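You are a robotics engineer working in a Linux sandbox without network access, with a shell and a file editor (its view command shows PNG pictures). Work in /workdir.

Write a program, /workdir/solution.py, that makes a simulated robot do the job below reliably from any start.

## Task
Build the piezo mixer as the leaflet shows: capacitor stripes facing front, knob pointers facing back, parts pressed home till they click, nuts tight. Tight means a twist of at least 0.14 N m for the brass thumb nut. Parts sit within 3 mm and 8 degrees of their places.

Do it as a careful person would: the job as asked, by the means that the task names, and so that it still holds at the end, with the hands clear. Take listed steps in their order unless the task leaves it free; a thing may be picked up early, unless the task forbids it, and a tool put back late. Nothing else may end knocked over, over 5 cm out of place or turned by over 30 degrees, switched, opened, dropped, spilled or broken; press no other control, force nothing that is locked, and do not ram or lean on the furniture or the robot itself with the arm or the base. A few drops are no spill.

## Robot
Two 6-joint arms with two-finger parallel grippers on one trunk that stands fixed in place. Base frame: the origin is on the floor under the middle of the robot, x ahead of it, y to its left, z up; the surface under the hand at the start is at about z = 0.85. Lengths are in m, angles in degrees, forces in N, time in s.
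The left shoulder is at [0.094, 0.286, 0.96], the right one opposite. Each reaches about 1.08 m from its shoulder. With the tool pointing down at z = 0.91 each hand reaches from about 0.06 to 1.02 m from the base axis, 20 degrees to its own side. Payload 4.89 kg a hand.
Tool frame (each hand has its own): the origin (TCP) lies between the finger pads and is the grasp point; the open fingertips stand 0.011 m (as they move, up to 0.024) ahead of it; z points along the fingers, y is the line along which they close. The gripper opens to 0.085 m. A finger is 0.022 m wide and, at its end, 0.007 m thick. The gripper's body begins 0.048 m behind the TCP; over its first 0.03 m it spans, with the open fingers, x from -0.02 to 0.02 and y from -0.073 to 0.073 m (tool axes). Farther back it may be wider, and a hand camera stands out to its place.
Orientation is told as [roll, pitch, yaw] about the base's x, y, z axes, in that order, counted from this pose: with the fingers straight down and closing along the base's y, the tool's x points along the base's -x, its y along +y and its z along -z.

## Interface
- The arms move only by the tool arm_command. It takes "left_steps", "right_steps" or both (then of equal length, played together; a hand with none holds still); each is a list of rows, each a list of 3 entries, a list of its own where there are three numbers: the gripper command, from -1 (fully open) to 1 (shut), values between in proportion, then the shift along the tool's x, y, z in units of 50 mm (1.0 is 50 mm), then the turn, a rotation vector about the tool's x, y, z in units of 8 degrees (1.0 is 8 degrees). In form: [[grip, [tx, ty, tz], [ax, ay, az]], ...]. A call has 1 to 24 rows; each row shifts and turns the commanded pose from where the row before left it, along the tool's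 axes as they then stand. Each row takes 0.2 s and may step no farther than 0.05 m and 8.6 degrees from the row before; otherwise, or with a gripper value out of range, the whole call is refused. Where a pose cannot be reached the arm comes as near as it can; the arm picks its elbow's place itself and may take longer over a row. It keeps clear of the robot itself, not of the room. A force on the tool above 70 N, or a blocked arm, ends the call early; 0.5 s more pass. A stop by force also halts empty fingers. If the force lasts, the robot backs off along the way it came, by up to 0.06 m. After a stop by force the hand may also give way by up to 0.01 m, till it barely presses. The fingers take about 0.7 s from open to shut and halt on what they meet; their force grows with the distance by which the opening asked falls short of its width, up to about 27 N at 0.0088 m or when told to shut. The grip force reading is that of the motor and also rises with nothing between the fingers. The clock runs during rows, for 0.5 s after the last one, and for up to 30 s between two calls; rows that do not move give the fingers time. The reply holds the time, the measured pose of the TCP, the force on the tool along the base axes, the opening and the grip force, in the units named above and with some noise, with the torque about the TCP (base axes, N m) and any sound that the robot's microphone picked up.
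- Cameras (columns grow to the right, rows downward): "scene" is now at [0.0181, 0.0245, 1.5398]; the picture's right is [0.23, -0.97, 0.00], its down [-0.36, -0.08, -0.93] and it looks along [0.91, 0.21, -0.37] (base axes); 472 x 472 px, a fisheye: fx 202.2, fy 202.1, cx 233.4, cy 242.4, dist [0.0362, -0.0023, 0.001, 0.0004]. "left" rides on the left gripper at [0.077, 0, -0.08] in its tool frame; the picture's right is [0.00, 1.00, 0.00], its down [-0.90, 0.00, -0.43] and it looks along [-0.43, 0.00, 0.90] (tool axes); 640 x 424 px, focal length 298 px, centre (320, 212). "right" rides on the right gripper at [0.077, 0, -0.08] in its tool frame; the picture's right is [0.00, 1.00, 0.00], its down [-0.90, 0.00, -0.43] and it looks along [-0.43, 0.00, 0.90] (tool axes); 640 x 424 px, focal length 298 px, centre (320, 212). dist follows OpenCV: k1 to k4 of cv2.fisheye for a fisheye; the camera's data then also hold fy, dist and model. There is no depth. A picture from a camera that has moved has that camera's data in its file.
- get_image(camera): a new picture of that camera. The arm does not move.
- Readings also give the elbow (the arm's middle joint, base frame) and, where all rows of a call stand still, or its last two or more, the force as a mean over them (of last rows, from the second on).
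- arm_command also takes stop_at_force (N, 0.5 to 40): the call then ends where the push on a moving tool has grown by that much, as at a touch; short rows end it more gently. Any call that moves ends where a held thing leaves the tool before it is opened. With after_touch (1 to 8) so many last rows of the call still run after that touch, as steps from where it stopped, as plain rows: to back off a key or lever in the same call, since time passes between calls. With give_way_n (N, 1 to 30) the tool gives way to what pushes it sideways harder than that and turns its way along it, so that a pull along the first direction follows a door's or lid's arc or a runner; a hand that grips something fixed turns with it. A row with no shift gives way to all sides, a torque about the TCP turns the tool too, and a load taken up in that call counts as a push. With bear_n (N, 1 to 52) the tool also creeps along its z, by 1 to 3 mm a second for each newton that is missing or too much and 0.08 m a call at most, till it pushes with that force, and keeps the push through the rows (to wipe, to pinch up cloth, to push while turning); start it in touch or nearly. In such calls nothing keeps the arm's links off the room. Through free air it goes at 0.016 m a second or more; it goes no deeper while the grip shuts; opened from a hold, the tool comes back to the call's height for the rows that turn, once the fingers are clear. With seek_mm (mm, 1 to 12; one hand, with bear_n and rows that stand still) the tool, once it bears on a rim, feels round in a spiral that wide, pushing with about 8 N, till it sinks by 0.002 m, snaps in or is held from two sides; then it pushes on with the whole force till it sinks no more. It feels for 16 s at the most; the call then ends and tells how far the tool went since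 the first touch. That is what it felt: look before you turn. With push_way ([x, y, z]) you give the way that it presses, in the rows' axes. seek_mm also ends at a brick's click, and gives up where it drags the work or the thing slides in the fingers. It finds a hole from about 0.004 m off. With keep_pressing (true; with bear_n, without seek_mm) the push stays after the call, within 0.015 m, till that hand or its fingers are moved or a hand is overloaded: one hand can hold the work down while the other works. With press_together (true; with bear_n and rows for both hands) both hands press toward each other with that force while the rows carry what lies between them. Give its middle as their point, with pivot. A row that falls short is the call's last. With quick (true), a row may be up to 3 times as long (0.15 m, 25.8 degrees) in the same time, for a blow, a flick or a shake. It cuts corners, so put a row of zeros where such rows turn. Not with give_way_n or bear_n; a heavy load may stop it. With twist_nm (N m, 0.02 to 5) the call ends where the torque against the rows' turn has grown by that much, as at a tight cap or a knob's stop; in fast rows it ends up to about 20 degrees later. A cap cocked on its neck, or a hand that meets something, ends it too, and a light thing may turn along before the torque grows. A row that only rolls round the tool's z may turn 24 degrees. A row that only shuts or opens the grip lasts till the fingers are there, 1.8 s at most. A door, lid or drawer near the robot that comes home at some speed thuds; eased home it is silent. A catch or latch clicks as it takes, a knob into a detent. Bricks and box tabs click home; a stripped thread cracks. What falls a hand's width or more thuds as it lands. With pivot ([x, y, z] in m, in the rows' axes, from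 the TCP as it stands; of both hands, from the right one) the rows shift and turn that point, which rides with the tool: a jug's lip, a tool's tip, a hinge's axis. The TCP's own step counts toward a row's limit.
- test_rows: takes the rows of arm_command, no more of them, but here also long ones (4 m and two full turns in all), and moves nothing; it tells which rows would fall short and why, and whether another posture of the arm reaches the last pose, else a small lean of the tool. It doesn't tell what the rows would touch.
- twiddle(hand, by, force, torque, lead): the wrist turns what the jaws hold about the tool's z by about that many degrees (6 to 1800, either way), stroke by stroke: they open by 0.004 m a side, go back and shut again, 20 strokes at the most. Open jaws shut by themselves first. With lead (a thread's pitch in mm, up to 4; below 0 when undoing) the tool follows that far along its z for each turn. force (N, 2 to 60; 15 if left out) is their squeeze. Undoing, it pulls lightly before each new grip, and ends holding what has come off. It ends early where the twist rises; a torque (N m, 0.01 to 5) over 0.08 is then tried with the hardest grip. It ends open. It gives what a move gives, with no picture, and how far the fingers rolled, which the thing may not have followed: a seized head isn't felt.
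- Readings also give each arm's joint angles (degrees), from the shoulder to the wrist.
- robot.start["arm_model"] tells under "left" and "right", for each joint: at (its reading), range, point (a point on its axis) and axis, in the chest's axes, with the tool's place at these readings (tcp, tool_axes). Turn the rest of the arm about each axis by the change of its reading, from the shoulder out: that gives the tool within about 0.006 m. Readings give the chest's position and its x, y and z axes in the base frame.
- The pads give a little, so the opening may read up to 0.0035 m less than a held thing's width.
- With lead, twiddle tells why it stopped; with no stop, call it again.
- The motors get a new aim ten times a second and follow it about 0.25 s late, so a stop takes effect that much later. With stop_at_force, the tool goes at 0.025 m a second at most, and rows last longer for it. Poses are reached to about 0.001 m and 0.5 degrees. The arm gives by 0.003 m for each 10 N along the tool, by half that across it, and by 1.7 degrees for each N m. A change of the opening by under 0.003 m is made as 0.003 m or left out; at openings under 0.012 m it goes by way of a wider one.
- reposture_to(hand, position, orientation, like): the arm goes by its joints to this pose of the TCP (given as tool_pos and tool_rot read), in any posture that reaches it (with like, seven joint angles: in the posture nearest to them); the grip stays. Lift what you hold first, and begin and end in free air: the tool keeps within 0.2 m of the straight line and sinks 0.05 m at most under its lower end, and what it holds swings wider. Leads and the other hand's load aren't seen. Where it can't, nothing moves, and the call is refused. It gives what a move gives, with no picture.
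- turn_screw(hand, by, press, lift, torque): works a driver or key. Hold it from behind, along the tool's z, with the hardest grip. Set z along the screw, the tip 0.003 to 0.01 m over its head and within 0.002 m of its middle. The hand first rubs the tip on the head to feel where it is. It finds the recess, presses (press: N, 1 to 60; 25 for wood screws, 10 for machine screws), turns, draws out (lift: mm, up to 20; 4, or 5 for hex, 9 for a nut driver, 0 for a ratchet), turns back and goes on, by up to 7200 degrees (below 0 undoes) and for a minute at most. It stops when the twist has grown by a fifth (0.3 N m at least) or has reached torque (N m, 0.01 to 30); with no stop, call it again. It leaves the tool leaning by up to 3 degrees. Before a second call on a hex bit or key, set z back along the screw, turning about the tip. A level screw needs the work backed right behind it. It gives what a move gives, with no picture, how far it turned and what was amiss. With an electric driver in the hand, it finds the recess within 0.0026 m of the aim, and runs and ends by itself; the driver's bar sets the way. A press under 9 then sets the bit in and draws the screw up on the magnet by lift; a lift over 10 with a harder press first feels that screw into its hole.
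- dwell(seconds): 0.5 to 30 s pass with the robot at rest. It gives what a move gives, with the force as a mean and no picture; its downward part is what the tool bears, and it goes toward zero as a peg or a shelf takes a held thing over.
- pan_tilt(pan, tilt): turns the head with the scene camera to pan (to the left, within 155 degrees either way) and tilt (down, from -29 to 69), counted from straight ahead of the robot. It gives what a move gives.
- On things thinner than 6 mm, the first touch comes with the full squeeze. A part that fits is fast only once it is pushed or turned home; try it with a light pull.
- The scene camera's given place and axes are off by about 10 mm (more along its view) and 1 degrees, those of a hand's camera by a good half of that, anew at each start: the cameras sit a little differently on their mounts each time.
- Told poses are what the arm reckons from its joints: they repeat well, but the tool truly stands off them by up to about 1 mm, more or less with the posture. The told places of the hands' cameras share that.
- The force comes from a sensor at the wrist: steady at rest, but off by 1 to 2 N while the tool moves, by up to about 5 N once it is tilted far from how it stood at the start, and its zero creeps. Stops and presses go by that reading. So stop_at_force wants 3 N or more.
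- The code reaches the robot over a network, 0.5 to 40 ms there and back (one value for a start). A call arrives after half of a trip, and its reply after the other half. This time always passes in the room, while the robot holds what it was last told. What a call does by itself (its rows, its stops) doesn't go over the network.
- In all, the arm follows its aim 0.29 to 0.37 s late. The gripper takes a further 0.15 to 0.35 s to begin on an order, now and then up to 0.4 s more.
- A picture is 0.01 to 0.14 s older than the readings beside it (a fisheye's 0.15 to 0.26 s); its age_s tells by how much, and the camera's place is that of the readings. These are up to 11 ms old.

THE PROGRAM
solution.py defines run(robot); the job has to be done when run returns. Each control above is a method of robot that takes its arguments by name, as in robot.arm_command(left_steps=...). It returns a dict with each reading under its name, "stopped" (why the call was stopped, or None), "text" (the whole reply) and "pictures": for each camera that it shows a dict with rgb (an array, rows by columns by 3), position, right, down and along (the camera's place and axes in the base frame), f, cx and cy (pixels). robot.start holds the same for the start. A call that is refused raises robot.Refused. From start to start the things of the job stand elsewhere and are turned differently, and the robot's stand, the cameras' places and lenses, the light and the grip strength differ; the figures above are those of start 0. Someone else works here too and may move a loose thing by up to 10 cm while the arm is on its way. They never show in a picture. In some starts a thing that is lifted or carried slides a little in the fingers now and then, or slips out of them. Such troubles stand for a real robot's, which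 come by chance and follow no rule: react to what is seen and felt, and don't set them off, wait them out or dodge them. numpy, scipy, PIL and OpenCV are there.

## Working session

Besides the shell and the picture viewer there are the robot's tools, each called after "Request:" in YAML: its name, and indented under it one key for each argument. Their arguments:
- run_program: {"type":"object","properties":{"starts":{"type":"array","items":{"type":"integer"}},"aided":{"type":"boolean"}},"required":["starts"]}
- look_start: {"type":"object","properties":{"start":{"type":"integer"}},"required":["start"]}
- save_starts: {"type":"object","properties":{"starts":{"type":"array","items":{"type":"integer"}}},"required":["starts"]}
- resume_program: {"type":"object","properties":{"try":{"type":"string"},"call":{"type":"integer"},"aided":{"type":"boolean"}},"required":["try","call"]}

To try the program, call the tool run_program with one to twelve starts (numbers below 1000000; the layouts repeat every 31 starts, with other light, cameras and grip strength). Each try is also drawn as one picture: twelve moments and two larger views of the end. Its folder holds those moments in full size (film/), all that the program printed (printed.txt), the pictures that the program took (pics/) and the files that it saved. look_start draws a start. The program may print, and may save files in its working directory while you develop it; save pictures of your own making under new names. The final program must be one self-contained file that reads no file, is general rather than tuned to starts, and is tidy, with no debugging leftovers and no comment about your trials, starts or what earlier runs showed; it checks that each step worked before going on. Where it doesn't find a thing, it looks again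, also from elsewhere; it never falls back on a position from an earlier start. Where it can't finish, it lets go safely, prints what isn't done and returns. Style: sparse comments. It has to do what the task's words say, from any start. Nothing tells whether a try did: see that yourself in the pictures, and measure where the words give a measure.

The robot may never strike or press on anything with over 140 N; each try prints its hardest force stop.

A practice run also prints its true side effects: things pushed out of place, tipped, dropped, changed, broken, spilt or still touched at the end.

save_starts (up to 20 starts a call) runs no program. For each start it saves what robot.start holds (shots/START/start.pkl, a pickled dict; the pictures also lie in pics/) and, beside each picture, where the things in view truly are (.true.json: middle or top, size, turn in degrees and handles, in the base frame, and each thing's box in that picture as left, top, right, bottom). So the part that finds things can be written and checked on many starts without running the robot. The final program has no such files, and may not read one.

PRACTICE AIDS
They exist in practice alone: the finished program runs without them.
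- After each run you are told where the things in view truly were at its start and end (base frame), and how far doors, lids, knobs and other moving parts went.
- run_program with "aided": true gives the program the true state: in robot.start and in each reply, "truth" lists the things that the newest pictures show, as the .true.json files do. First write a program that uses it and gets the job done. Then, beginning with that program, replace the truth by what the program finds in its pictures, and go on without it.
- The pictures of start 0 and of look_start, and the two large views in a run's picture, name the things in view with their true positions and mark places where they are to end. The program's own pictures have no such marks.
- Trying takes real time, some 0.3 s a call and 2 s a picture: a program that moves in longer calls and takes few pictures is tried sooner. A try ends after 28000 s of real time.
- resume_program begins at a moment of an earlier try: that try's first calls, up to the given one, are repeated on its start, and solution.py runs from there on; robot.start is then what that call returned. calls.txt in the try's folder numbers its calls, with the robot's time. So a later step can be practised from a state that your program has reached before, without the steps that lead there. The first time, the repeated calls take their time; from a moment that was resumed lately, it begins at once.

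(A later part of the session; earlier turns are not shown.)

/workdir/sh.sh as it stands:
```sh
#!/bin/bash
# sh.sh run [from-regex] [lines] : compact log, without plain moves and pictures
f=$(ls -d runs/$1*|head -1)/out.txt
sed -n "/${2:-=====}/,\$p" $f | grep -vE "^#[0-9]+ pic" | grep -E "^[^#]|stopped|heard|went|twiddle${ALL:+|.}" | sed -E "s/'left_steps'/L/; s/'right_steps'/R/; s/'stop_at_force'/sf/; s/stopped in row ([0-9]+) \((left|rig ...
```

Request:
run_program:
  starts: [45,54,58,43,59,32,33,35,37,39,41,44]
  aided: true

```text
start 45: the program ran to its end; ended at 1718 s after 930 calls; force stops 0; side effects: none; picture: runs/021_start45/film.png
truly, at the start (base frame, m): mixer chassis middle [0.77, 0.175, 0.887], turned -90.0 degrees; mixer panel middle [0.94, 0.161, 0.872], turned -91.0 degrees; block battery middle [0.918, 0.343, 0.859], turned -11.0 degrees; purple capacitor middle [0.769, 0.468, 0.873], turned -90.0 degrees; purple capacitor middle [0.767, 0.317, 0.861], turned -86.0 degrees; orange output module middle [0.662, 0.515, 0.862], turned 108.0 degrees; red channel card middle [0.725, 0.402, 0.856], turned -1.0 degrees; yellow channel card middle [0.643, 0.242, 0.856], turned 73.0 degrees; green channel card middle [0.673, 0.353, 0.856], turned 24.0 degrees; blue channel card middle [1.026, 0.455, 0.856], turned -19.0 degrees; brass thumb nut middle [0.685, 0.003, 0.855], turned -81.0 degrees; brass thumb nut middle [0.662, -0.046, 0.855], turned 173.0 degrees; brass thumb nut middle [0.781, -0.002, 0.855], turned -83.0 degrees; brass thumb nut middle [0.726, -0.064, 0.855], turned -108.0 degrees; red level knob middle [0.846, -0.119, 0.858], turned -54.0 degrees; yellow level knob middle [0.901, -0.02, 0.858],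 turned -180.0 degrees
truly, at the end (base frame, m): mixer chassis middle [0.77, 0.175, 0.887], turned -90.0 degrees; mixer panel middle [0.771, 0.175, 0.92], turned -90.0 degrees; orange output module middle [0.782, 0.093, 0.881], turned 0.0 degrees; red channel card middle [0.77, 0.255, 0.888], turned -90.0 degrees; yellow channel card middle [0.77, 0.219, 0.888], turned -89.0 degrees; green channel card middle [0.77, 0.183, 0.888], turned -90.0 degrees; blue channel card middle [0.77, 0.147, 0.888], turned -90.0 degrees; brass thumb nut middle [0.485, 0.019, 0.855], turned -55.0 degrees; brass thumb nut middle [0.708, 0.057, 0.917], turned 98.0 degrees; brass thumb nut middle [0.707, 0.291, 0.917], turned 43.0 degrees
truly, parts that move: middle left small parts cabinet drawer slides from 0 (shut) to 125 (open) mm: 0 at the start, 0 to 0 on the way, 0 at the end
Stopped: the nut slipped out of the fingers. Not done: nut, nut, red knob, yellow knob, green knob, blue knob, black knob
real 4973 cpu 234 from 04:27:49

start 54: the program ran to its end; ended at 1345 s after 654 calls; force stops 0; side effects: none; picture: runs/021_start54/film.png
truly, at the start (base frame, m): mixer chassis middle [0.661, 0.198, 0.887], turned 180.0 degrees; mixer panel middle [0.909, 0.264, 0.872], turned 95.0 degrees; block battery middle [0.975, 0.452, 0.859], turned -45.0 degrees; purple capacitor middle [0.766, 0.606, 0.873], turned -90.0 degrees; purple capacitor middle [0.765, 0.51, 0.873], turned -90.0 degrees; orange output module middle [1.001, 0.533, 0.862], turned 45.0 degrees; red channel card middle [0.781, 0.36, 0.856], turned 179.0 degrees; yellow channel card middle [0.889, 0.577, 0.856], turned 163.0 degrees; green channel card middle [0.576, 0.428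, 0.856], turned 61.0 degrees; blue channel card middle [0.947, 0.616, 0.856], turned 100.0 degrees; brass thumb nut middle [0.666, 0.084, 0.855], turned -164.0 degrees; brass thumb nut middle [0.616, 0.038, 0.855], turned -115.0 degrees; brass thumb nut middle [0.763, 0.088, 0.855], turned -114.0 degrees; brass thumb nut middle [0.686, 0.01, 0.855], turned -106.0 degrees; red level knob middle [0.727, 0.023, 0.858], turned -44.0 degrees; yellow level knob middle [0.969, 0.075, 0.858], turned 118.0 degrees
truly, at the end (base frame, m): mixer chassis middle [0.661, 0.197, 0.887], turned 179.0 degrees; mixer panel middle [0.661, 0.197, 0.92], turned 179.0 degrees; brass thumb nut middle [0.545, 0.261, 0.917], turned 19.0 degrees; brass thumb nut middle [0.543, 0.137, 0.917], turned 45.0 degrees; yellow level knob middle [0.706, 0.242, 0.921], turned -180.0 degrees; green level knob middle [0.67, 0.243, 0.921], turned 177.0 degrees; blue level knob middle [0.634, 0.243, 0.921], turned 176.0 degrees; large black knob middle [0.588, 0.234, 0.921], turned 179.0 degrees
truly, parts that move: middle middle small parts cabinet drawer slides from 0 (shut) to 125 (open) mm: 0 at the start, 0 to 0 on the way, 0 at the end; bottom middle small parts cabinet drawer slides from 0 (shut) to 125 (open) mm: 0 at the start, 0 to 0 on the way, 0 at the end; middle left small parts cabinet drawer slides from 0 (shut) to 125 (open) mm: 0 at the start, 0 to 0 on the way, 0 at the end; bottom left small parts cabinet drawer slides from 0 (shut) to 125 (open) mm: 0 at the start, 0 to 0 on the way, 0 at the end
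real 4546 cpu 186 from 04:27:49

start 58: the program ran to its end; ended at 1336 s after 656 calls; force stops 0; side effects: none; picture: runs/021_start58/film.png
truly, at the start (base frame, m): mixer chassis middle [0.46, 0.186, 0.887], turned -103.0 degrees; mixer panel middle [0.748, 0.175, 0.872], turned -90.0 degrees; block battery middle [0.483, 0.409, 0.859], turned 164.0 degrees; purple capacitor middle [0.65, 0.47, 0.873], turned -112.0 degrees; purple capacitor middle [0.614, 0.381, 0.873], turned -112.0 degrees; orange output module middle [0.621, 0.293, 0.862], turned -103.0 degrees; red channel card middle [0.568, 0.462, 0.856], turned -51.0 degrees; yellow channel card middle [0.631, 0.185, 0.856], turned -4.0 degrees; blue channel card middle [0.803, 0.501, 0.856], turned 96.0 degrees; brass thumb nut middle [0.502, 0.002, 0.855], turned -163.0 degrees; brass thumb nut middle [0.435, -0.033, 0.855], turned -106.0 degrees; brass thumb nut middle [0.629, -0.005, 0.855], turned -2.0 degrees; brass thumb nut middle [0.561, -0.081, 0.855], turned -105.0 degrees; red level knob middle [0.6, 0.038, 0.858], turned -45.0 degrees; yellow level knob middle [0.608, -0.06, 0.858], turned 163.0 degrees; green level knob middle [0.706, -0.023, 0.858], turned 169.0 degrees
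truly, at the end (base frame, m): mixer chassis middle [0.459, 0.186, 0.887], turned -103.0 degrees; mixer panel middle [0.459, 0.186, 0.92], turned -103.0 degrees; brass thumb nut middle [0.493, 0.058, 0.917], turned 39.0 degrees; brass thumb nut middle [0.372, 0.086, 0.917], turned 92.0 degrees; red level knob middle [0.432, 0.274, 0.921], turned -102.0 degrees; yellow level knob middle [0.424, 0.239, 0.921], turned -100.0 degrees; green level knob middle [0.416, 0.204, 0.921], turned -102.0 degrees; blue level knob middle [0.408, 0.169, 0.921], turned -103.0 degrees; large black knob middle [0.407, 0.122, 0.921], turned -103.0 degrees; sponge middle [0.55, -0.43, 0.866]; battery tester middle [0.56, -0.57, 0.861], turned -90.0 degrees; white battery cell middle [0.665, -0.358, 0.859], turned 0.0 degrees; purple battery cell middle [0.665, -0.328, 0.859], turned 0.0 degrees; blue parts tray middle [0.665, -0.34, 0.861], turned -90.0 degrees; green battery cell middle [0.665, -0.298, 0.859], turned 0.0 degrees; grey scrap tray middle [0.675, -0.54, 0.862], turned -90.0 degrees
truly, parts that move: middle left small parts cabinet drawer slides from 0 (shut) to 125 (open) mm: 0 at the start, 0 to 0 on the way, 0 at the end; bottom left small parts cabinet drawer slides from 0 (shut) to 125 (open) mm: 0 at the start, 0 to 0 on the way, 0 at the end
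real 4462 cpu 176 from 04:29:17

start 43: the program ran to its end; ended at 1515 s after 751 calls; force stops 0; side effects: none; picture: runs/021_start43/film.png
truly, at the start (base frame, m): mixer chassis middle [0.77, 0.175, 0.887], turned -90.0 degrees; mixer panel middle [0.944, 0.194, 0.872], turned -90.0 degrees; block battery middle [0.888, 0.559, 0.859], turned -152.0 degrees; purple capacitor middle [0.793, 0.485, 0.873], turned -89.0 degrees; purple capacitor middle [0.795, 0.389, 0.873], turned -89.0 degrees; orange output module middle [0.974, 0.457, 0.862], turned -139.0 degrees; red channel card middle [0.999, 0.396, 0.856], turned 92.0 degrees; yellow channel card middle [0.784, 0.354, 0.861], turned -93.0 degrees; green channel card middle [0.633, 0.374, 0.856], turned -93.0 degrees; blue channel card middle [0.61, 0.158, 0.856], turned -91.0 degrees; brass thumb nut middle [0.701, -0.045, 0.855], turned -56.0 degrees; brass thumb nut middle [0.675, -0.103, 0.855], turned -94.0 degrees; brass thumb nut middle [0.744, -0.051, 0.855], turned -66.0 degrees; brass thumb nut middle [0.676, 0.01, 0.855], turned -15.0 degrees; red level knob middle [0.805, 0.004, 0.858], turned -79.0 degrees; yellow level knob middle [0.93, -0.009, 0.858], turned -136.0 degrees
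truly, at the end (base frame, m): mixer chassis middle [0.769, 0.176, 0.887], turned -90.0 degrees; mixer panel middle [0.77, 0.176, 0.92], turned -90.0 degrees; brass thumb nut middle [0.707, 0.292, 0.917], turned 71.0 degrees; brass thumb nut middle [0.832, 0.059, 0.917], turned 96.0 degrees; brass thumb nut middle [0.708, 0.058, 0.917], turned 106.0 degrees; red level knob middle [0.723, 0.256, 0.921], turned -89.0 degrees; yellow level knob middle [0.723, 0.22, 0.921], turned -91.0 degrees; green level knob middle [0.723, 0.184, 0.921], turned -89.0 degrees; large black knob middle [0.734, 0.102, 0.921], turned -89.0 degrees
truly, parts that move: middle left small parts cabinet drawer slides from 0 (shut) to 125 (open) mm: 0 at the start, 0 to 0 on the way, 0 at the end; bottom left small parts cabinet drawer slides from 0 (shut) to 125 (open) mm: 0 at the start, 0 to 0 on the way, 0 at the end; bottom middle small parts cabinet drawer slides from 0 (shut) to 125 (open) mm: 0 at the start, 0 to 0 on the way, 0 at the end; middle middle small parts cabinet drawer slides from 0 (shut) to 125 (open) mm: 0 at the start, 0 to 0 on the way, 0 at the end
real 4694 cpu 188 from 04:27:50

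start 59: the program ran to its end; ended at 1368 s after 709 calls; force stops 0; side effects: none; picture: runs/021_start59/film.png
truly, at the start (base frame, m): mixer chassis middle [0.761, 0.174, 0.887], turned -88.0 degrees; mixer panel middle [0.948, 0.175, 0.872], turned -90.0 degrees; block battery middle [0.941, 0.524, 0.859], turned 57.0 degrees; purple capacitor middle [0.774, 0.459, 0.873], turned -93.0 degrees; purple capacitor middle [0.769, 0.363, 0.873], turned -93.0 degrees; orange output module middle [0.717, 0.544, 0.862], turned -14.0 degrees; red channel card middle [0.581, 0.23, 0.856], turned 37.0 degrees; yellow channel card middle [0.995, 0.36, 0.856], turned -171.0 degrees; green channel card middle [0.932, 0.376, 0.856], turned -113.0 degrees; blue channel card middle [0.58, 0.43, 0.856], turned 168.0 degrees; brass thumb nut middle [0.674, -0.026, 0.855], turned -104.0 degrees; brass thumb nut middle [0.646, -0.091, 0.855], turned -56.0 degrees; brass thumb nut middle [0.734, -0.015, 0.855], turned -61.0 degrees; brass thumb nut middle [0.817, -0.049, 0.855], turned -115.0 degrees; red level knob middle [0.917, -0.065, 0.858], turned -68.0 degrees; yellow level knob middle [0.926, -0.007, 0.858], turned -167.0 degrees
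truly, at the end (base frame, m): mixer chassis middle [0.761, 0.174, 0.887], turned -88.0 degrees; mixer panel middle [0.762, 0.173, 0.92], turned -88.0 degrees; orange output module middle [0.777, 0.092, 0.882], turned 2.0 degrees; brass thumb nut middle [0.704, 0.054, 0.917], turned 113.0 degrees; brass thumb nut middle [0.828, 0.059, 0.917], turned 126.0 degrees; red level knob middle [0.712, 0.252, 0.921], turned -86.0 degrees; yellow level knob middle [0.714, 0.216, 0.921], turned -88.0 degrees; green level knob middle [0.715, 0.18, 0.921], turned -87.0 degrees; blue level knob middle [0.716, 0.144, 0.921], turned -88.0 degrees; large black knob middle [0.728, 0.098, 0.921], turned -88.0 degrees
truly, parts that move: middle middle small parts cabinet drawer slides from 0 (shut) to 125 (open) mm: 0 at the start, 0 to 0 on the way, 0 at the end; bottom middle small parts cabinet drawer slides from 0 (shut) to 125 (open) mm: 0 at the start, 0 to 0 on the way, 0 at the end; bottom left small parts cabinet drawer slides from 0 (shut) to 125 (open) mm: 0 at the start, 0 to 0 on the way, 0 at the end
real 4441 cpu 197 from 04:28:33

start 32: the program ran to its end; ended at 1537 s after 761 calls; force stops 0; side effects: none; picture: runs/021_start32/film.png
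truly, at the start (base frame, m): mixer chassis middle [0.545, 0.287, 0.887], turned 24.0 degrees; mixer panel middle [0.787, 0.331, 0.872], turned -91.0 degrees; block battery middle [0.864, 0.571, 0.859], turned 175.0 degrees; purple capacitor middle [0.619, 0.618, 0.873], turned -90.0 degrees; purple capacitor middle [0.619, 0.522, 0.873], turned -90.0 degrees; orange output module middle [0.548, 0.546, 0.862], turned 5.0 degrees; yellow channel card middle [0.764, 0.51, 0.856], turned -24.0 degrees; blue channel card middle [0.786, 0.667, 0.856], turned -40.0 degrees; brass thumb nut middle [0.58, 0.124, 0.855], turned -72.0 degrees; brass thumb nut middle [0.478, 0.111, 0.855], turned -77.0 degrees; brass thumb nut middle [0.654, 0.131, 0.855], turned -139.0 degrees; brass thumb nut middle [0.593, 0.076, 0.855], turned -68.0 degrees; red level knob middle [0.66, 0.077, 0.858], turned 23.0 degrees; yellow level knob middle [0.814, 0.122, 0.858], turned -141.0 degrees; green level knob middle [0.721, 0.151, 0.858], turned -85.0 degrees; blue level knob middle [0.708, 0.067, 0.858], turned -48.0 degrees
truly, at the end (base frame, m): mixer chassis middle [0.545, 0.287, 0.887], turned 24.0 degrees; mixer panel middle [0.545, 0.287, 0.92], turned 24.0 degrees; brass thumb nut middle [0.463, 0.183, 0.917], turned 34.0 degrees; brass thumb nut middle [0.677, 0.277, 0.917], turned 119.0 degrees; red level knob middle [0.49, 0.212, 0.921], turned 24.0 degrees; yellow level knob middle [0.523, 0.227, 0.921], turned 23.0 degrees; green level knob middle [0.556, 0.241, 0.921], turned 23.0 degrees; blue level knob middle [0.589, 0.256, 0.921], turned 26.0 degrees; large black knob middle [0.627, 0.284, 0.921], turned 24.0 degrees; sponge middle [0.6, -0.28, 0.866]; battery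 tester middle [0.61, -0.42, 0.861], turned -90.0 degrees; grey scrap tray middle [0.725, -0.39, 0.862], turned -90.0 degrees
truly, parts that move: bottom left small parts cabinet drawer slides from 0 (shut) to 125 (open) mm: 0 at the start, 0 to 0 on the way, 0 at the end; middle left small parts cabinet drawer slides from 0 (shut) to 125 (open) mm: 0 at the start, 0 to 0 on the way, 0 at the end; top left small parts cabinet drawer slides from 0 (shut) to 125 (open) mm: 0 at the start, 0 to 0 on the way, 0 at the end; middle middle small parts cabinet drawer slides from 0 (shut) to 125 (open) mm: 0 at the start, 0 to 0 on the way, 0 at the end; bottom middle small parts cabinet drawer slides from 0 (shut) to 125 (open) mm: 0 at the start, 0 to 0 on the way, 0 at the end; top middle small parts cabinet drawer slides from 0 (shut) to 125 (open) mm: 0 at the start, 0 to 0 on the way, 0 at the end
real 4810 cpu 187 from 04:27:49

start 33: the simulator could not run this start; take another

start 35: the program ran to its end; ended at 1400 s after 714 calls; force stops 0; side effects: none; picture: runs/021_start35/film.png
truly, at the start (base frame, m): mixer chassis middle [0.634, 0.27, 0.887], turned -151.0 degrees; mixer panel middle [0.891, 0.269, 0.872], turned -87.0 degrees; block battery middle [0.885, 0.585, 0.859], turned 75.0 degrees; purple capacitor middle [0.719, 0.568, 0.873], turned -90.0 degrees; purple capacitor middle [0.719, 0.472, 0.873], turned -90.0 degrees; orange output module middle [0.551, 0.449, 0.862], turned 9.0 degrees; red channel card middle [0.622, 0.466, 0.856], turned -104.0 degrees; yellow channel card middle [0.888, 0.439, 0.856], turned -156.0 degrees; green channel card middle [0.954, 0.45, 0.856], turned 66.0 degrees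; blue channel card middle [0.723, 0.636, 0.856], turned -149.0 degrees; brass thumb nut middle [0.647, 0.089, 0.855], turned -118.0 degrees; brass thumb nut middle [0.725, 0.027, 0.855], turned -79.0 degrees; brass thumb nut middle [0.764, 0.1, 0.855], turned -102.0 degrees; brass thumb nut middle [0.646, 0.017, 0.855], turned 171.0 degrees; red level knob middle [0.775, 0.022, 0.858], turned -61.0 degrees; yellow level knob middle [0.862, 0.072, 0.858], turned -65.0 degrees
truly, at the end (base frame, m): mixer chassis middle [0.632, 0.27, 0.887], turned -151.0 degrees; mixer panel middle [0.633, 0.27, 0.92], turned -151.0 degrees; brass thumb nut middle [0.56, 0.159, 0.917], turned 79.0 degrees; brass thumb nut middle [0.704, 0.382, 0.917], turned 144.0 degrees; brass thumb nut middle [0.5, 0.267, 0.917], turned 83.0 degrees; brass thumb nut middle [0.764, 0.273, 0.917], turned 6.0 degrees; red level knob middle [0.679, 0.35, 0.921], turned -150.0 degrees; yellow level knob middle [0.648, 0.332, 0.921], turned -148.0 degrees; green level knob middle [0.617, 0.314, 0.921], turned -148.0 degrees; blue level knob middle [0.585, 0.297, 0.921], turned -150.0 degrees; large black knob middle [0.55, 0.265, 0.921], turned -152.0 degrees; sponge middle [0.7, -0.33, 0.866]; battery tester middle [0.71, -0.47, 0.861], turned -90.0 degrees
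truly, parts that move: bottom left small parts cabinet drawer slides from 0 (shut) to 125 (open) mm: 0 at the start, 0 to 0 on the way, 0 at the end; middle left small parts cabinet drawer slides from 0 (shut) to 125 (open) mm: 0 at the start, 0 to 0 on the way, 0 at the end
real 4469 cpu 192 from 04:29:17

start 37: the simulator could not run this start; take another

start 39: the program ran to its end; ended at 1346 s after 712 calls; force stops 0; side effects: none; picture: runs/021_start39/film.png
truly, at the start (base frame, m): mixer chassis middle [0.72, 0.275, 0.887], turned -90.0 degrees; mixer panel middle [0.898, 0.275, 0.872], turned -90.0 degrees; block battery middle [0.858, 0.452, 0.859], turned -92.0 degrees; purple capacitor middle [0.719, 0.568, 0.873], turned -90.0 degrees; purple capacitor middle [0.719, 0.472, 0.873], turned -90.0 degrees; orange output module middle [0.851, 0.638, 0.862], turned -32.0 degrees; red channel card middle [0.583, 0.61, 0.856], turned 10.0 degrees; yellow channel card middle [0.543, 0.515, 0.856], turned -15.0 degrees; green channel card middle [0.568, 0.4, 0.856], turned -164.0 degrees; blue channel card middle [0.576, 0.288, 0.856], turned 62.0 degrees; brass thumb nut middle [0.638, 0.09, 0.855], turned -77.0 degrees; brass thumb nut middle [0.654, 0.048, 0.855], turned 125.0 degrees; brass thumb nut middle [0.77, 0.084, 0.855], turned -107.0 degrees; brass thumb nut middle [0.624, -0.005, 0.855], turned -77.0 degrees; red level knob middle [0.774, 0.019, 0.858], turned -30.0 degrees; yellow level knob middle [0.873, 0.092, 0.858], turned -176.0 degrees
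truly, at the end (base frame, m): mixer chassis middle [0.718, 0.274, 0.887], turned -91.0 degrees; mixer panel middle [0.719, 0.274, 0.92], turned -91.0 degrees; brass thumb nut middle [0.655, 0.157, 0.917], turned 55.0 degrees; brass thumb nut middle [0.779, 0.156, 0.917], turned 86.0 degrees; yellow level knob middle [0.673, 0.318, 0.921], turned -90.0 degrees; green level knob middle [0.673, 0.282, 0.921], turned -90.0 degrees; blue level knob middle [0.672, 0.246, 0.921], turned -93.0 degrees; large black knob middle [0.682, 0.2, 0.921], turned -91.0 degrees; sponge middle [0.7, -0.33, 0.866]; battery tester middle [0.71, -0.47, 0.861], turned -90.0 degrees
truly, parts that move: bottom left small parts cabinet drawer slides from 0 (shut) to 125 (open) mm: 0 at the start, 0 to 0 on the way, 0 at the end; middle left small parts cabinet drawer slides from 0 (shut) to 125 (open) mm: 0 at the start, 0 to 0 on the way, 0 at the end
real 4483 cpu 204 from 04:28:37

start 41: the program ran to its end; ended at 1382 s after 734 calls; force stops 0; side effects: none; picture: runs/021_start41/film.png
truly, at the start (base frame, m): mixer chassis middle [0.703, 0.183, 0.887], turned -130.0 degrees; mixer panel middle [0.945, 0.153, 0.872], turned -92.0 degrees; block battery middle [0.996, 0.341, 0.859], turned -69.0 degrees; purple capacitor middle [0.776, 0.476, 0.873], turned -90.0 degrees; purple capacitor middle [0.775, 0.38, 0.873], turned -90.0 degrees; orange output module middle [0.7, 0.382, 0.862], turned 136.0 degrees; yellow channel card middle [0.677, 0.504, 0.856], turned 110.0 degrees; green channel card middle [0.602, 0.381, 0.856], turned -96.0 degrees; blue channel card middle [0.963, 0.449, 0.856], turned 145.0 degrees; brass thumb nut middle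 [0.683, -0.039, 0.855], turned -121.0 degrees; brass thumb nut middle [0.736, -0.049, 0.855], turned -118.0 degrees; brass thumb nut middle [0.736, -0.004, 0.855], turned -17.0 degrees; brass thumb nut middle [0.803, -0.035, 0.855], turned -76.0 degrees; red level knob middle [0.882, -0.071, 0.858], turned -56.0 degrees; yellow level knob middle [0.899, -0.014, 0.858], turned -161.0 degrees; green level knob middle [0.791, 0.006, 0.858], turned -108.0 degrees
truly, at the end (base frame, m): mixer chassis middle [0.701, 0.182, 0.887], turned -130.0 degrees; mixer panel middle [0.702, 0.182, 0.92], turned -130.0 degrees; brass thumb nut middle [0.728, 0.312, 0.917], turned 67.0 degrees; brass thumb nut middle [0.579, 0.132, 0.917], turned 0.0 degrees; brass thumb nut middle [0.823, 0.233, 0.917], turned 161.0 degrees; brass thumb nut middle [0.674, 0.053, 0.917], turned 160.0 degrees; red level knob middle [0.717, 0.273, 0.921], turned -130.0 degrees; yellow level knob middle [0.694, 0.246, 0.921], turned -129.0 degrees; green level knob middle [0.671, 0.218, 0.921], turned -127.0 degrees
truly, parts that move: top left small parts cabinet drawer slides from 0 (shut) to 125 (open) mm: 0 at the start, 0 to 0 on the way, 0 at the end; bottom left small parts cabinet drawer slides from 0 (shut) to 125 (open) mm: 0 at the start, 0 to 0 on the way, 0 at the end; middle middle small parts cabinet drawer slides from 0 (shut) to 125 (open) mm: 0 at the start, 0 to 0 on the way, 0 at the end; bottom middle small parts cabinet drawer slides from 0 (shut) to 125 (open) mm: 0 at the start, 0 to 0 on the way, 0 at the end
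real 4447 cpu 193 from 04:28:38

start 44: the program ran to its end; ended at 1239 s after 640 calls; force stops 0; side effects: none; picture: runs/021_start44/film.png
truly, at the start (base frame, m): mixer chassis middle [0.639, 0.181, 0.887], turned 8.0 degrees; mixer panel middle [0.894, 0.208, 0.872], turned -92.0 degrees; block battery middle [0.561, 0.586, 0.859], turned -171.0 degrees; purple capacitor middle [0.74, 0.529, 0.873], turned -77.0 degrees; purple capacitor middle [0.762, 0.435, 0.873], turned -77.0 degrees; orange output module middle [0.947, 0.441, 0.862], turned 42.0 degrees; red channel card middle [0.915, 0.53, 0.856], turned 88.0 degrees; yellow channel card middle [0.92, 0.384, 0.856], turned 85.0 degrees; green channel card middle [0.777, 0.336, 0.856], turned 99.0 degrees; blue channel card middle [0.66, 0.388, 0.856], turned 83.0 degrees; brass thumb nut middle [0.623, 0.056, 0.855], turned -118.0 degrees; brass thumb nut middle [0.573, 0.004, 0.855], turned -68.0 degrees; brass thumb nut middle [0.618, 0.001, 0.855], turned 12.0 degrees; brass thumb nut middle [0.756, -0.032, 0.855], turned -61.0 degrees; red level knob middle [0.693, -0.046, 0.858], turned 59.0 degrees; yellow level knob middle [0.807, -0.007, 0.858], turned -171.0 degrees
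truly, at the end (base frame, m): mixer chassis middle [0.636, 0.182, 0.887], turned 8.0 degrees; mixer panel middle [0.637, 0.182, 0.92], turned 8.0 degrees; yellow level knob middle [0.599, 0.13, 0.921], turned 7.0 degrees; green level knob middle [0.635, 0.135, 0.921], turned 9.0 degrees; blue level knob middle [0.67, 0.14, 0.921], turned 8.0 degrees; large black knob middle [0.715, 0.156, 0.921], turned 8.0 degrees; sponge middle [0.7, -0.38, 0.866]; battery tester middle [0.71, -0.52, 0.861], turned -90.0 degrees
truly, parts that move: middle left small parts cabinet drawer slides from 0 (shut) to 125 (open) mm: 0 at the start, 0 to 0 on the way, 0 at the end; bottom left small parts cabinet drawer slides from 0 (shut) to 125 (open) mm: 0 at the start, 0 to 0 on the way, 0 at the end; top left small parts cabinet drawer slides from 0 (shut) to 125 (open) mm: 0 at the start, 0 to 0 on the way, 0 at the end
real 4275 cpu 194 from 04:28:35
```

```bash
cd /workdir; cat sm2.py | head -30; python sm2.py 021 2>&1 | cut -c1-900
```

```text
"sm2.py runprefix : only the steps where something unusual happened"
import sys,subprocess,re
for l in subprocess.run([sys.executable,'/workdir/sm.py',sys.argv[1]],capture_output=True,text=True).stdout.splitlines():
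    head,_,rest=l.partition('] ')
    print(head+']',' | '.join(p for p in rest.split(' | ') if re.search(r'!!|noclick|tap|guess|doubt|CRASH|T .*T |~ .*~ |y\S+ y\S+ y',p)))
32 [1537s] nut: L0.8 !!#384 the nut slipped out of the fingers!! L0.8 T 144s | nut: L0.8 T !!#521 the nut slides over the thread, so it is upside down!! L4.7~ R4.2~ R0.8 T 277s
33 [1214s] redc: L3.9~ L0.7~ R0.7L6.9 T 134s | grec: L0.7R7.0 !!#279 the green card sits askew in the fingers!! !!#282 the green card slipped out of the fingers!! R0.6L6.8 T 105s
35 [1400s] bat: L3.4 !!#23 the battery slipped out of the fingers!! L1.8 T !!#49 the battery stands too high!! tapT 103s | nut: L0.8 !!#489 the nut slipped out of the fingers!! L0.8 T 142s
37 [1156s] redc: L4.6~ L0.7R6.7 T noclick T 104s
39 [1346s] bluc: R2.8L6.5 !!#303 the blue card slipped out of the fingers!! R0.5L6.5 T 93s
41 [1382s] blak: R0.6 slid T noclick y-1.6 tapT y-1.8
43 [1515s] cap: L2.9 T noclick !!#102 the capacitor isn't in its seat!! !!#107 there is no way to take the capacitor!! R2.3L4.8 T 140s | mod: L3.4 L2.0~ L4.8~ L0.3 T 94s | yelc: L0.6~ guess L0.8~ slid R1.3L6.6 T 116s
44 [1239s] yelk: L0.5 !!#546 the yellow knob slipped out of the fingers!! R0.5 T y0.2 54s
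45 [1718s] cap: L4.5~ !!#49 the capacitor slipped out of the fingers!! L2.3 T noclick !!#86 the capacitor isn't in its seat!! L1.3R11.2 L6.2R10.1 L1.2R10.7 L5.7R10.1 L1.3R11.0 L0.1~ R0.5L6.6 !!#148 the capacitor slipped out of the fingers!! R0.3L5.5 T 296s | cap: L0.1~ L0.0~ L0.2~ L0.0~ L0.0~ !!#215 the fingers didn't close on the capacitor as expected!! L2.7~ R0.4L6.0 T 145s | nut: L0.8 !!#555 the nut slipped out of the fingers!! L0.8 T 163s | nut: R5.6~ R4.2~ L0.9 T !!#742 the nut slides over the thread, so it is upside down!! R4.4~ R4.2~ !!#790 the nut slipped out of the fingers!! R4.2~ !!#811 the nut slipped out of the fingers!! R4.2~ !!#832 the nut slipped out of the fingers!! L4.2~ !!#854 the nut slipped out of the fingers!! L0.9 slid T !!#876 the nut slides over the thread, so it is upside down!! R4.6~ R4.2~ !!#926 the nut slipped out of the fingers!!
54 [1345s] yelc: L8.7~ L9.4~ !!#146 the yellow card slipped out of the fingers!! L1.8~ R0.7L6.8 T 135s
58 [1336s] 
59 [1368s] 
```

```bash
cd /workdir && tail -3 runs/021_start33/out.txt | cut -c1-200; tail -3 runs/021_start37/out.txt | cut -c1-200; n=$(grep -n "===== nut" runs/021_start45/out.txt | sed -n 3p | cut -d: -f1); mkdir -p runs/zz; tail -n +$n runs/021_start45/out.txt > runs/zz/out.txt; W=170 bash sh.sh zz "===== nut" 200 | grep -v "^ alt\|track chassis" | head -90
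```

```text
#593 t1201.3 r10.5  {'left_steps': 2, 'bear_n': 4} p[0.8061, 0.1217, 0.943] F[-0.8, 0.1, 4.0] w20.9 g38.4
#594 t1209.6 r35.5  {'left_steps': 24, 'bear_n': 4, 'twist_nm': 0.1} p[0.8065, 0.1214, 0.9426] F[3.7, -2.2, 2.0] w20.9 g38.9
#595 t1213.9 r31.1  {'left_steps': 17, 'bear_n': 4, 'twist_nm': 0.1} p[0.8061, 0.1216, 0.9423] F[-1.2, -0.2, 4.9] w20.9 g38.9
#568 t1154.0 r2.7  {'right_steps': 1, 'stop_at_force': 8} p[0.4335, 0.1104, 0.9642] F[-0.7, -0.1, 0.8] w26.2 g0.1
#569 t1155.7 r3.7  {'right_steps': 1} p[0.4336, 0.1106, 0.9696] F[-0.5, 0.2, 0.7] w85.1 g0.0
#570 pic right r4.5
===== nut cpu 216
plan nut False [('right', (5.6), ([4.8, 4 , -19.2, -1.3, -1.1, 9.8]))]
 track nut [0.3 0.2 0 0 0 0 ] f0.84 l1.82 813 E[-0.5 0 0 ] tilt 180/0 yaw 0.0
 track nut [-0.2 0 0 0 0 0 ] f0.82 l1.83 1355 E[-0.7 0 0 ] tilt 180/0 yaw 0.0
#695 t1276.2 {R: 13, sf: 4} p[0.4862, -0.0192, 0.876] F[-1.0, 0.0, 2.0] w19.9 g32.1 STOP@9
found nut [490.9 -35.6 860 ] [0 10 -0] True 1.44 E[-0.1 0.4 0 ] tilt 90/90 yaw 0.0
found nut [491.5 -36.5 860 ] [0 10 0] True 1.72 E[0.5 -0.5 0 ] tilt 90/90 yaw 0.0
plan nut False [('right', (4.2), ([0 , 20.9, 16.5, 0 , -9.4, -3.4]))]
 track nut [-0.5 0.1 0 0 0 0 ] f0.67 l1.81 851 E[0 -0.4 0 ] tilt 90/90 yaw 0.0
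 track nut [0.3 0.6 0 0 0 0 ] f0.70 l1.81 1401 E[0.3 0.2 0 ] tilt 90/90 yaw 0.0
#718 t1323.4 {R: 12, sf: 4} p[0.4787, 0.0408, 0.8763] F[-0.3, -0.9, 2.6] w20.4 g31.4 STOP@8
found nut [488.7 29.7 855 ] [0 0 10] True 1.87 E[-0.3 -0.3 0 ] tilt 0/180 yaw 0.0
plan nut True [('left', (0.9), ([0 , 0 , 26.3, 0 , 0 , -10 ]))]
 track nut [1 -0.5 0 0 0 0 ] f0.75 l1.84 747 E[0.7 -0.8 0 ] tilt 0/180 yaw 0.0
 track nut [0.1 0.3 0 0 0 0 ] f0.72 l1.85 1353 E[0.8 -0.5 0 ] tilt 0/180 yaw 0.0
 held nut [-0.1 0 0 0 0 0 ] f0.72 l1.83 E[0.8 -0.5 0 ] tilt 0/180 yaw 0.0
 held nut [-0.1 0 0 0 0 0 ] f0.66 l1.25 E[-0.4 0.6 0.3] tilt 0/180 yaw 0.0
 held nut [0.1 0 0 0 0 0 ] f0.66 l1.29 E[0.2 0.4 -0.1] tilt 0/180 yaw 0.0
#741 t1366.5 {L: 7, sf: 5} p[0.8321, 0.0593, 0.939] F[-0.3, -0.3, 0.4] w20.7 g31.8 STOP@7
 touched [0.1 0.2 0.6 -0.1 0.1 0 ] E[-0.6 1 0 ] tilt 0/180 yaw 0.0
 pressed False [0.2 0.1 0.6 -0.2 -0.1 0 ] E[-0.5 1 0 ] tilt 0/180 yaw 0.0
TROUBLE the nut slides over the thread, so it is upside down
#748 t1383.3 {L: 12, sf: 4} p[0.49, 0.0303, 0.877] F[-0.3, -0.4, 0.4] w20.7 g31.9 STOP@8
found nut [490.6 30 855 ] [0 0 -10] True 1.8 E[0.6 1 0 ] tilt 180/180 yaw 0.0
found nut [490.7 29.7 855 ] [0 0 -10] True 1.79 E[0.7 0.7 0 ] tilt 180/180 yaw 0.0
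plan nut False [('right', (4.4), ([5.4, -9.4, -18.1, -3.2, 5.6, 7.7]))]
 track nut [-0.6 -0.5 0 0 0 0 ] f0.89 l1.88 638 E[0.1 0.2 0 ] tilt 180/180 yaw 0.0
 track nut [0.1 0.2 0 0 0 0 ] f0.88 l1.90 1154 E[0.1 0.4 0 ] tilt 180/180 yaw 0.0
#770 t1426.9 {R: 12, sf: 4} p[0.4764, 0.0174, 0.8792] F[1.1, -1.5, 2.1] w20.7 g31.8 STOP@9
found nut [487 28.2 860 ] [0 10 0] True 1.84 E[0 0.2 0 ] tilt 90/90 yaw 0.0
found nut [487 28.3 860 ] [0 -10 0] True 1.86 E[0 0.3 0 ] tilt 90/90 yaw 0.0
plan nut False [('right', (4.2), ([0 , -20.7, 18.3, 0 , 8.7, -5 ]))]
 track nut [0 0 0 0 0 -0] f0.56 l1.77 428 E[0 0.4 0 ] tilt 90/90 yaw 0.0
 track nut [0.2 0.6 0 0 0 0 ] f0.53 l1.83 797 E[0.2 0.9 0 ] tilt 90/90 yaw 0.0
#790 t1462.0 {R: 4} p[0.4965, 0.0395, 0.9338] F[-0.8, 0.2, -0.6] w0.0 g26.0 the held thing left the tool
TROUBLE the nut slipped out of the fingers
found nut [479.7 23.4 860 ] [0 -10 -0] True 1.63 E[0.7 -1.6 0 ] tilt 90/90 yaw 0.0
found nut [479.6 24.6 860 ] [0 10 -0] True 1.87 E[0.6 -0.4 0 ] tilt 90/90 yaw 0.0
plan nut False [('right', (4.2), ([0 , 20.7, 18.3, 0 , -8.7, -5 ]))]
 track nut [-0.9 0 0 0 0 0 ] f0.61 l1.76 421 E[-0.3 -0.4 0 ] tilt 90/90 yaw 0.0
 track nut [-0.1 0.5 0 0 0 0 ] f0.56 l1.85 790 E[-0.4 0.1 0 ] tilt 90/90 yaw 0.0
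#811 t1500.5 {R: 4} p[0.4872, 0.0359, 0.9404] F[-0.5, 0.2, 0.2] w0.0 g25.6 the held thing left the tool
TROUBLE the nut slipped out of the fingers
found nut [468.9 25.5 860 ] [0 10 -0] True 1.77 E[0.9 -0.5 0 ] tilt 90/90 yaw 0.0
found nut [468.8 25.9 860 ] [0 10 -0] True 1.76 E[0.8 -0.1 0 ] tilt 90/90 yaw 0.0
plan nut False [('right', (4.2), ([0 , 20.7, 18.3, 0 , -8.7, -5 ]))]
 track nut [-0.7 -0.2 0 0 0 0 ] f0.67 l1.83 420 E[0.1 -0.3 0 ] tilt 90/90 yaw 0.0
 track nut [0.2 0.1 0 0 0 0 ] f0.67 l1.83 785 E[0.3 -0.2 0 ] tilt 90/90 yaw 0.0
#832 t1538.0 {R: 4} p[0.4771, 0.0361, 0.9275] F[-0.2, 0.9, 0.4] w0.0 g25.6 the held thing left the tool
TROUBLE the nut slipped out of the fingers
found nut [451.3 1.5 860 ] [0 10 0] True 1.72 E[1.3 -0.5 0 ] tilt 90/90 yaw 0.0
found nut [450.9 2 860 ] [0 -10 -0] True 1.64 E[0.9 0 0 ] tilt 90/90 yaw 0.0
plan nut False [('left', (4.2), ([0 , -20.7, 18.3, 0 , 8.7, -5 ]))]
 track nut [-0.1 -0.4 0 0 0 0 ] f0.65 l1.83 419 E[0.8 -0.4 0 ] tilt 90/90 yaw 0.0
 track nut [-0.3 0.2 0 0 0 0 ] f0.64 l1.82 783 E[0.5 -0.2 0 ] tilt 90/90 yaw 0.0
#854 t1573.9 {L: 3, sf: 6} p[0.4764, -0.0319, 0.9715] F[-0.1, 1.9, 0.1] w0.0 g23.5 the held thing left the tool
TROUBLE the nut slipped out of the fingers
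found nut [455.7 15.7 855 ] [0 0 10] True 1.79 E[1.7 -0.3 0 ] tilt 0/180 yaw 0.0
plan nut True [('left', (0.9), ([0 , 0 , 26.3, 0 , 0 , -10 ]))]
 track nut [-0.7 0.1 0 0 0 0 ] f0.78 l1.82 753 E[1.1 -0.2 0 ] tilt 0/180 yaw 0.0
 track nut [-0.1 -0.4 0 0 0 0 ] f0.75 l1.87 1360 E[1 -0.7 0 ] tilt 0/180 yaw 0.0
 held nut [-0.2 -0.1 0 0 0 0 ] f0.71 l1.77 E[0.4 0.2 0 ] tilt 0/180 yaw 0.0
 held nut [-0.1 -0.1 0 0 0 0 ] f0.61 l1.19 E[-0.1 1.2 1 ] tilt 0/180 yaw 0.0
 SLID nut [-1.1 -0.1 1.8 0 1.1 0 ] f0.78 l1.25 E[-0.8 2.1 -0.8] tilt 1/180 yaw 0.0
 held nut [0 0 0 0 0 0] f0.76 l1.31 E[-1.3 2.1 -1.7] tilt 0/179 yaw 0.0
 touched [-0.1 0.3 -0.6 -0.2 -0.5 0.3] E[-1.1 2 -1.3] tilt 1/179 yaw 0.0
 pressed False [0 0.4 -0.7 -0.2 -0.7 0.3] E[-1.1 2.1 -1.4] tilt 1/179 yaw 0.0
TROUBLE the nut slides over the thread, so it is upside down
#882 t1623.2 {L: 13, sf: 4} p[0.4914, 0.028, 0.877] F[-0.3, -0.4, 0.5] w19.9 g31.4 STOP@10
found nut [490.8 29.6 855 ] [0 0 -10] True 1.81 E[-0.2 0.6 0 ] tilt 180/179 yaw 0.0
found nut [490.8 28.8 855 ] [0 0 -10] True 1.86 E[-0.2 -0.2 0 ] tilt 180/179 yaw 0.0
plan nut False [('right', (4.6), ([3.9, -10.7, -18.3, -2.2, 6 , 7.7]))]
 track nut [-0.2 -0.8 0 0 0 0 ] f0.83 l1.85 634 E[-0.4 -1 0 ] tilt 180/179 yaw 0.0
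 track nut [-0.1 0.6 0 0 0 0 ] f0.84 l1.88 1158 E[-0.6 -0.4 0 ] tilt 180/179 yaw 0.0
#904 t1666.6 {R: 12, sf: 4} p[0.4844, -0.0577, 0.8814] F[0.7, -1.8, 2.1] w19.9 g31.6 STOP@8
found nut [489.9 -43.7 860 ] [0 -10 0] True 1.86 E[-0.1 -0.7 0 ] tilt 90/90 yaw 0.0
found nut [490 -43.6 860 ] [0 -10 0] True 1.69 E[0 -0.6 0 ] tilt 90/90 yaw 0.0
plan nut False [('right', (4.2), ([0 , -20.7, 18.3, 0 , 8.7, -5 ]))]
 track nut [-0.5 0 0 0 0 0 ] f0.77 l1.82 414 E[-0.4 -0.6 0 ] tilt 90/90 yaw 0.0
 track nut [0.3 0.2 0 0 0 0 ] f0.75 l1.87 801 E[-0.2 -0.4 0 ] tilt 90/90 yaw 0.0
#926 t1708.6 {R: 3, sf: 6} p[0.485, 0.0164, 0.911] F[0.9, -1.5, 1.9] w0.0 g25.5 the held thing left the tool
TROUBLE the nut slipped out of the fingers
#928 t1711.8 {R: 13, sf: 4} p[0.4854, 0.0168, 0.8851] F[1.2, -1.6, 2.6] w0.0 g22.1 STOP@8
```

```bash
cd /workdir && cat src/70_route.py; grep -n "def nut_solids" -A8 src/25_parts.py; grep -n NUT_OVER src/*.py | head -3
```

```text
def cheapest(carries):
    return min(filter(None, carries), key=lambda carry: carry.cost, default=None)


def price(route):
    """How awkward one carry or a hand-over is; the slant that each hand-over has doesn't count."""
    return sum(carry.cost for carry in route) - 5 * (len(route) - 1) if route else np.inf


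class Planner:
    """Finds the way of one part to its seat: in one hand, from hand to hand, or first to a stop-over."""

    def __init__(self, arms, bench, kind, thing, seats):
        self.arms, self.kind, self.seats, self.start = arms, kind, seats, thing.pose
        self.relief = bench.relief(thing)
        self.spots = bench.free_spots(self.relief)

    def carry(self, grasps, start, ends, floors=(), extra=None):
        return cheapest(plan_carry(arm, grasps, start, ends, floors, self.relief, extra) for arm in self.arms)

    def finish(self, start):
        """The one or two carries that bring the part from a pose into its seat, or None."""
        kind = self.kind
        direct = self.carry(kind.grasps, start, self.seats, [kind.floor], kind.steep)
        routes = [direct and [direct]]
        if kind.give and price(routes[0]) > 4:
            routes += [self.hand_over(start, *pair) for pair in (self.arms, self.arms[::-1])]
        return min(routes, key=price)

    def hand_over(self, start, giver, taker):
        side = SIDE[taker.side]
        give = plan_carry(giver, self.kind.give, start, [start], [], self.relief)
        for spot in self.spots if give else ():
            offer = pose(spot + 0.085 * EZ, rot(EX, 45 * side) @ rot(EZ, 90 * side) @ DOWN)
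            q, cost = posture(giver.side, offer[None])
            if np.isfinite(cost[0]) and self.relief.arm_clear(giver.side, q)[0]:
                give.end = offer @ inv(give.grasp)
                if take := self.take_over(taker, give.end, give.grasp, give.width):
                    return [give, take]
        return None

    def take_over(self, taker, start, other_grasp, other_width):
        """The carry that takes the part at a pose out of the other hand and into its seat."""
        kind, fingers = self.kind, finger_shape(round(other_width / MM))
        width = round(kind.grasps.width.min() / MM)
        tips = hand_points(width + 14, width)[0][::3]

        def clear_of_giver(grasps):
            cost = kind.steep(grasps)
            usable = np.flatnonzero(np.isfinite(cost))
            into = inv(other_grasp) @ grasps[usable]
            gap = fingers.depth(tips @ into[:, :3, :3].transpose(0, 2, 1) + into[:, None, :3, 3]).min(1)
            cost[usable] += np.where(gap > 2 * MM, np.maximum(5 - gap / MM, 0) / 3, np.inf)
            return cost

        grasps = kind.grasps.where(kind.grasps.width < (width + 2) * MM)
        return plan_carry(taker, grasps, start, self.seats, [kind.floor], self.relief, clear_of_giver)

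    def stop_over(self, limit):
        """A carry to a bare spot from where the part goes on at a price under limit, or at least lies nearer to upright."""
        form, start, fallback = self.kind.form, self.start, None
        rests = [rest for rest in form.rests if not (self.kind.give and rest[2, 2] > 0.9)]
        for spot in self.spots[:2]:
            for rest in rests:
                ends = list(form.lying(spot, [rest], 30))
                while ends and (carry := self.carry(self.kind.grasps, start, ends, [level_floor(ends[0])])):
                    if max(price(self.finish(carry.end)), carry.cost) < limit:
                        return carry
                    if rest[2, 2] > start[2, 2] + 0.5 and limit == np.inf:
                        fallback = fallback or carry
                    ends = [end for end in ends if gap_between(end, carry.end)[1] > 40]
        return fallback

    def fetch(self):
        """A carry that brings the part to a bare spot in whatever pinch reaches it, tipped towards its usual way of lying."""
        form, start = self.kind.form, self.start
        middle = pose(apply(start, form.middle))
        grasps = Grasps(loose_pinches(apply(start, form.shape.points) - middle[:3, 3]), range(30, 155, 10))
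        up = start[:3, :3] @ form.rests[0][2]
        up = -up if up[2] < 0 and self.kind.name.endswith("card") else up
        lean = math.degrees(math.acos(np.clip(up[2], -1, 1))) * (self.kind.name != "capacitor")
        for tip in sorted({min(lean, most) * (lean > 25) for most in (70, 50, 0)}, reverse=True):
            turns = [rot(EZ, yaw) @ rot(unit(np.cross(up + 1e-6, EZ)), tip) @ start[:3, :3] for yaw in range(0, 360, 45)]
            ends = [end @ inv(start) @ middle for spot in self.spots[:2] for end in form.rested(form.at(spot, np.array(turns)))]
            if ends and (carry := self.carry(grasps, middle, ends, [level_floor(ends[0])])):
                carry.grasp, carry.end = inv(start) @ middle @ carry.grasp, carry.end @ inv(middle) @ start
                carry.loose = True
                return carry
        return None
74:def nut_solids():
75-    hole = spot(0, 0, 5.5, 10, "black")
76-    return [drum(0, 0, 20, 0, 10, "brass"), hole, hole.moved(NUT_OVER)]
77-
78-
79-def knob_solids(colour, across):
80-    """The pointer faces +y."""
81-    return [drum(0, 0, across, 0, 14.5, colour), drum(0, 0, across - 1.4, 12, 15.55, colour),
82-            patch(0, across / 4 - 0.1, 2.5, across / 2 + 0.2, 15.7, "white"), box(0, across / 2 - 0.6, 2.5, 2, 2, 15.6, "white"),
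src/25_parts.py:13:NUT_OVER = pose(10 * MM * EZ, rot(EX, 180))
src/25_parts.py:76:    return [drum(0, 0, 20, 0, 10, "brass"), hole, hole.moved(NUT_OVER)]
src/45_bench.py:106:            T = T @ NUT_OVER
```

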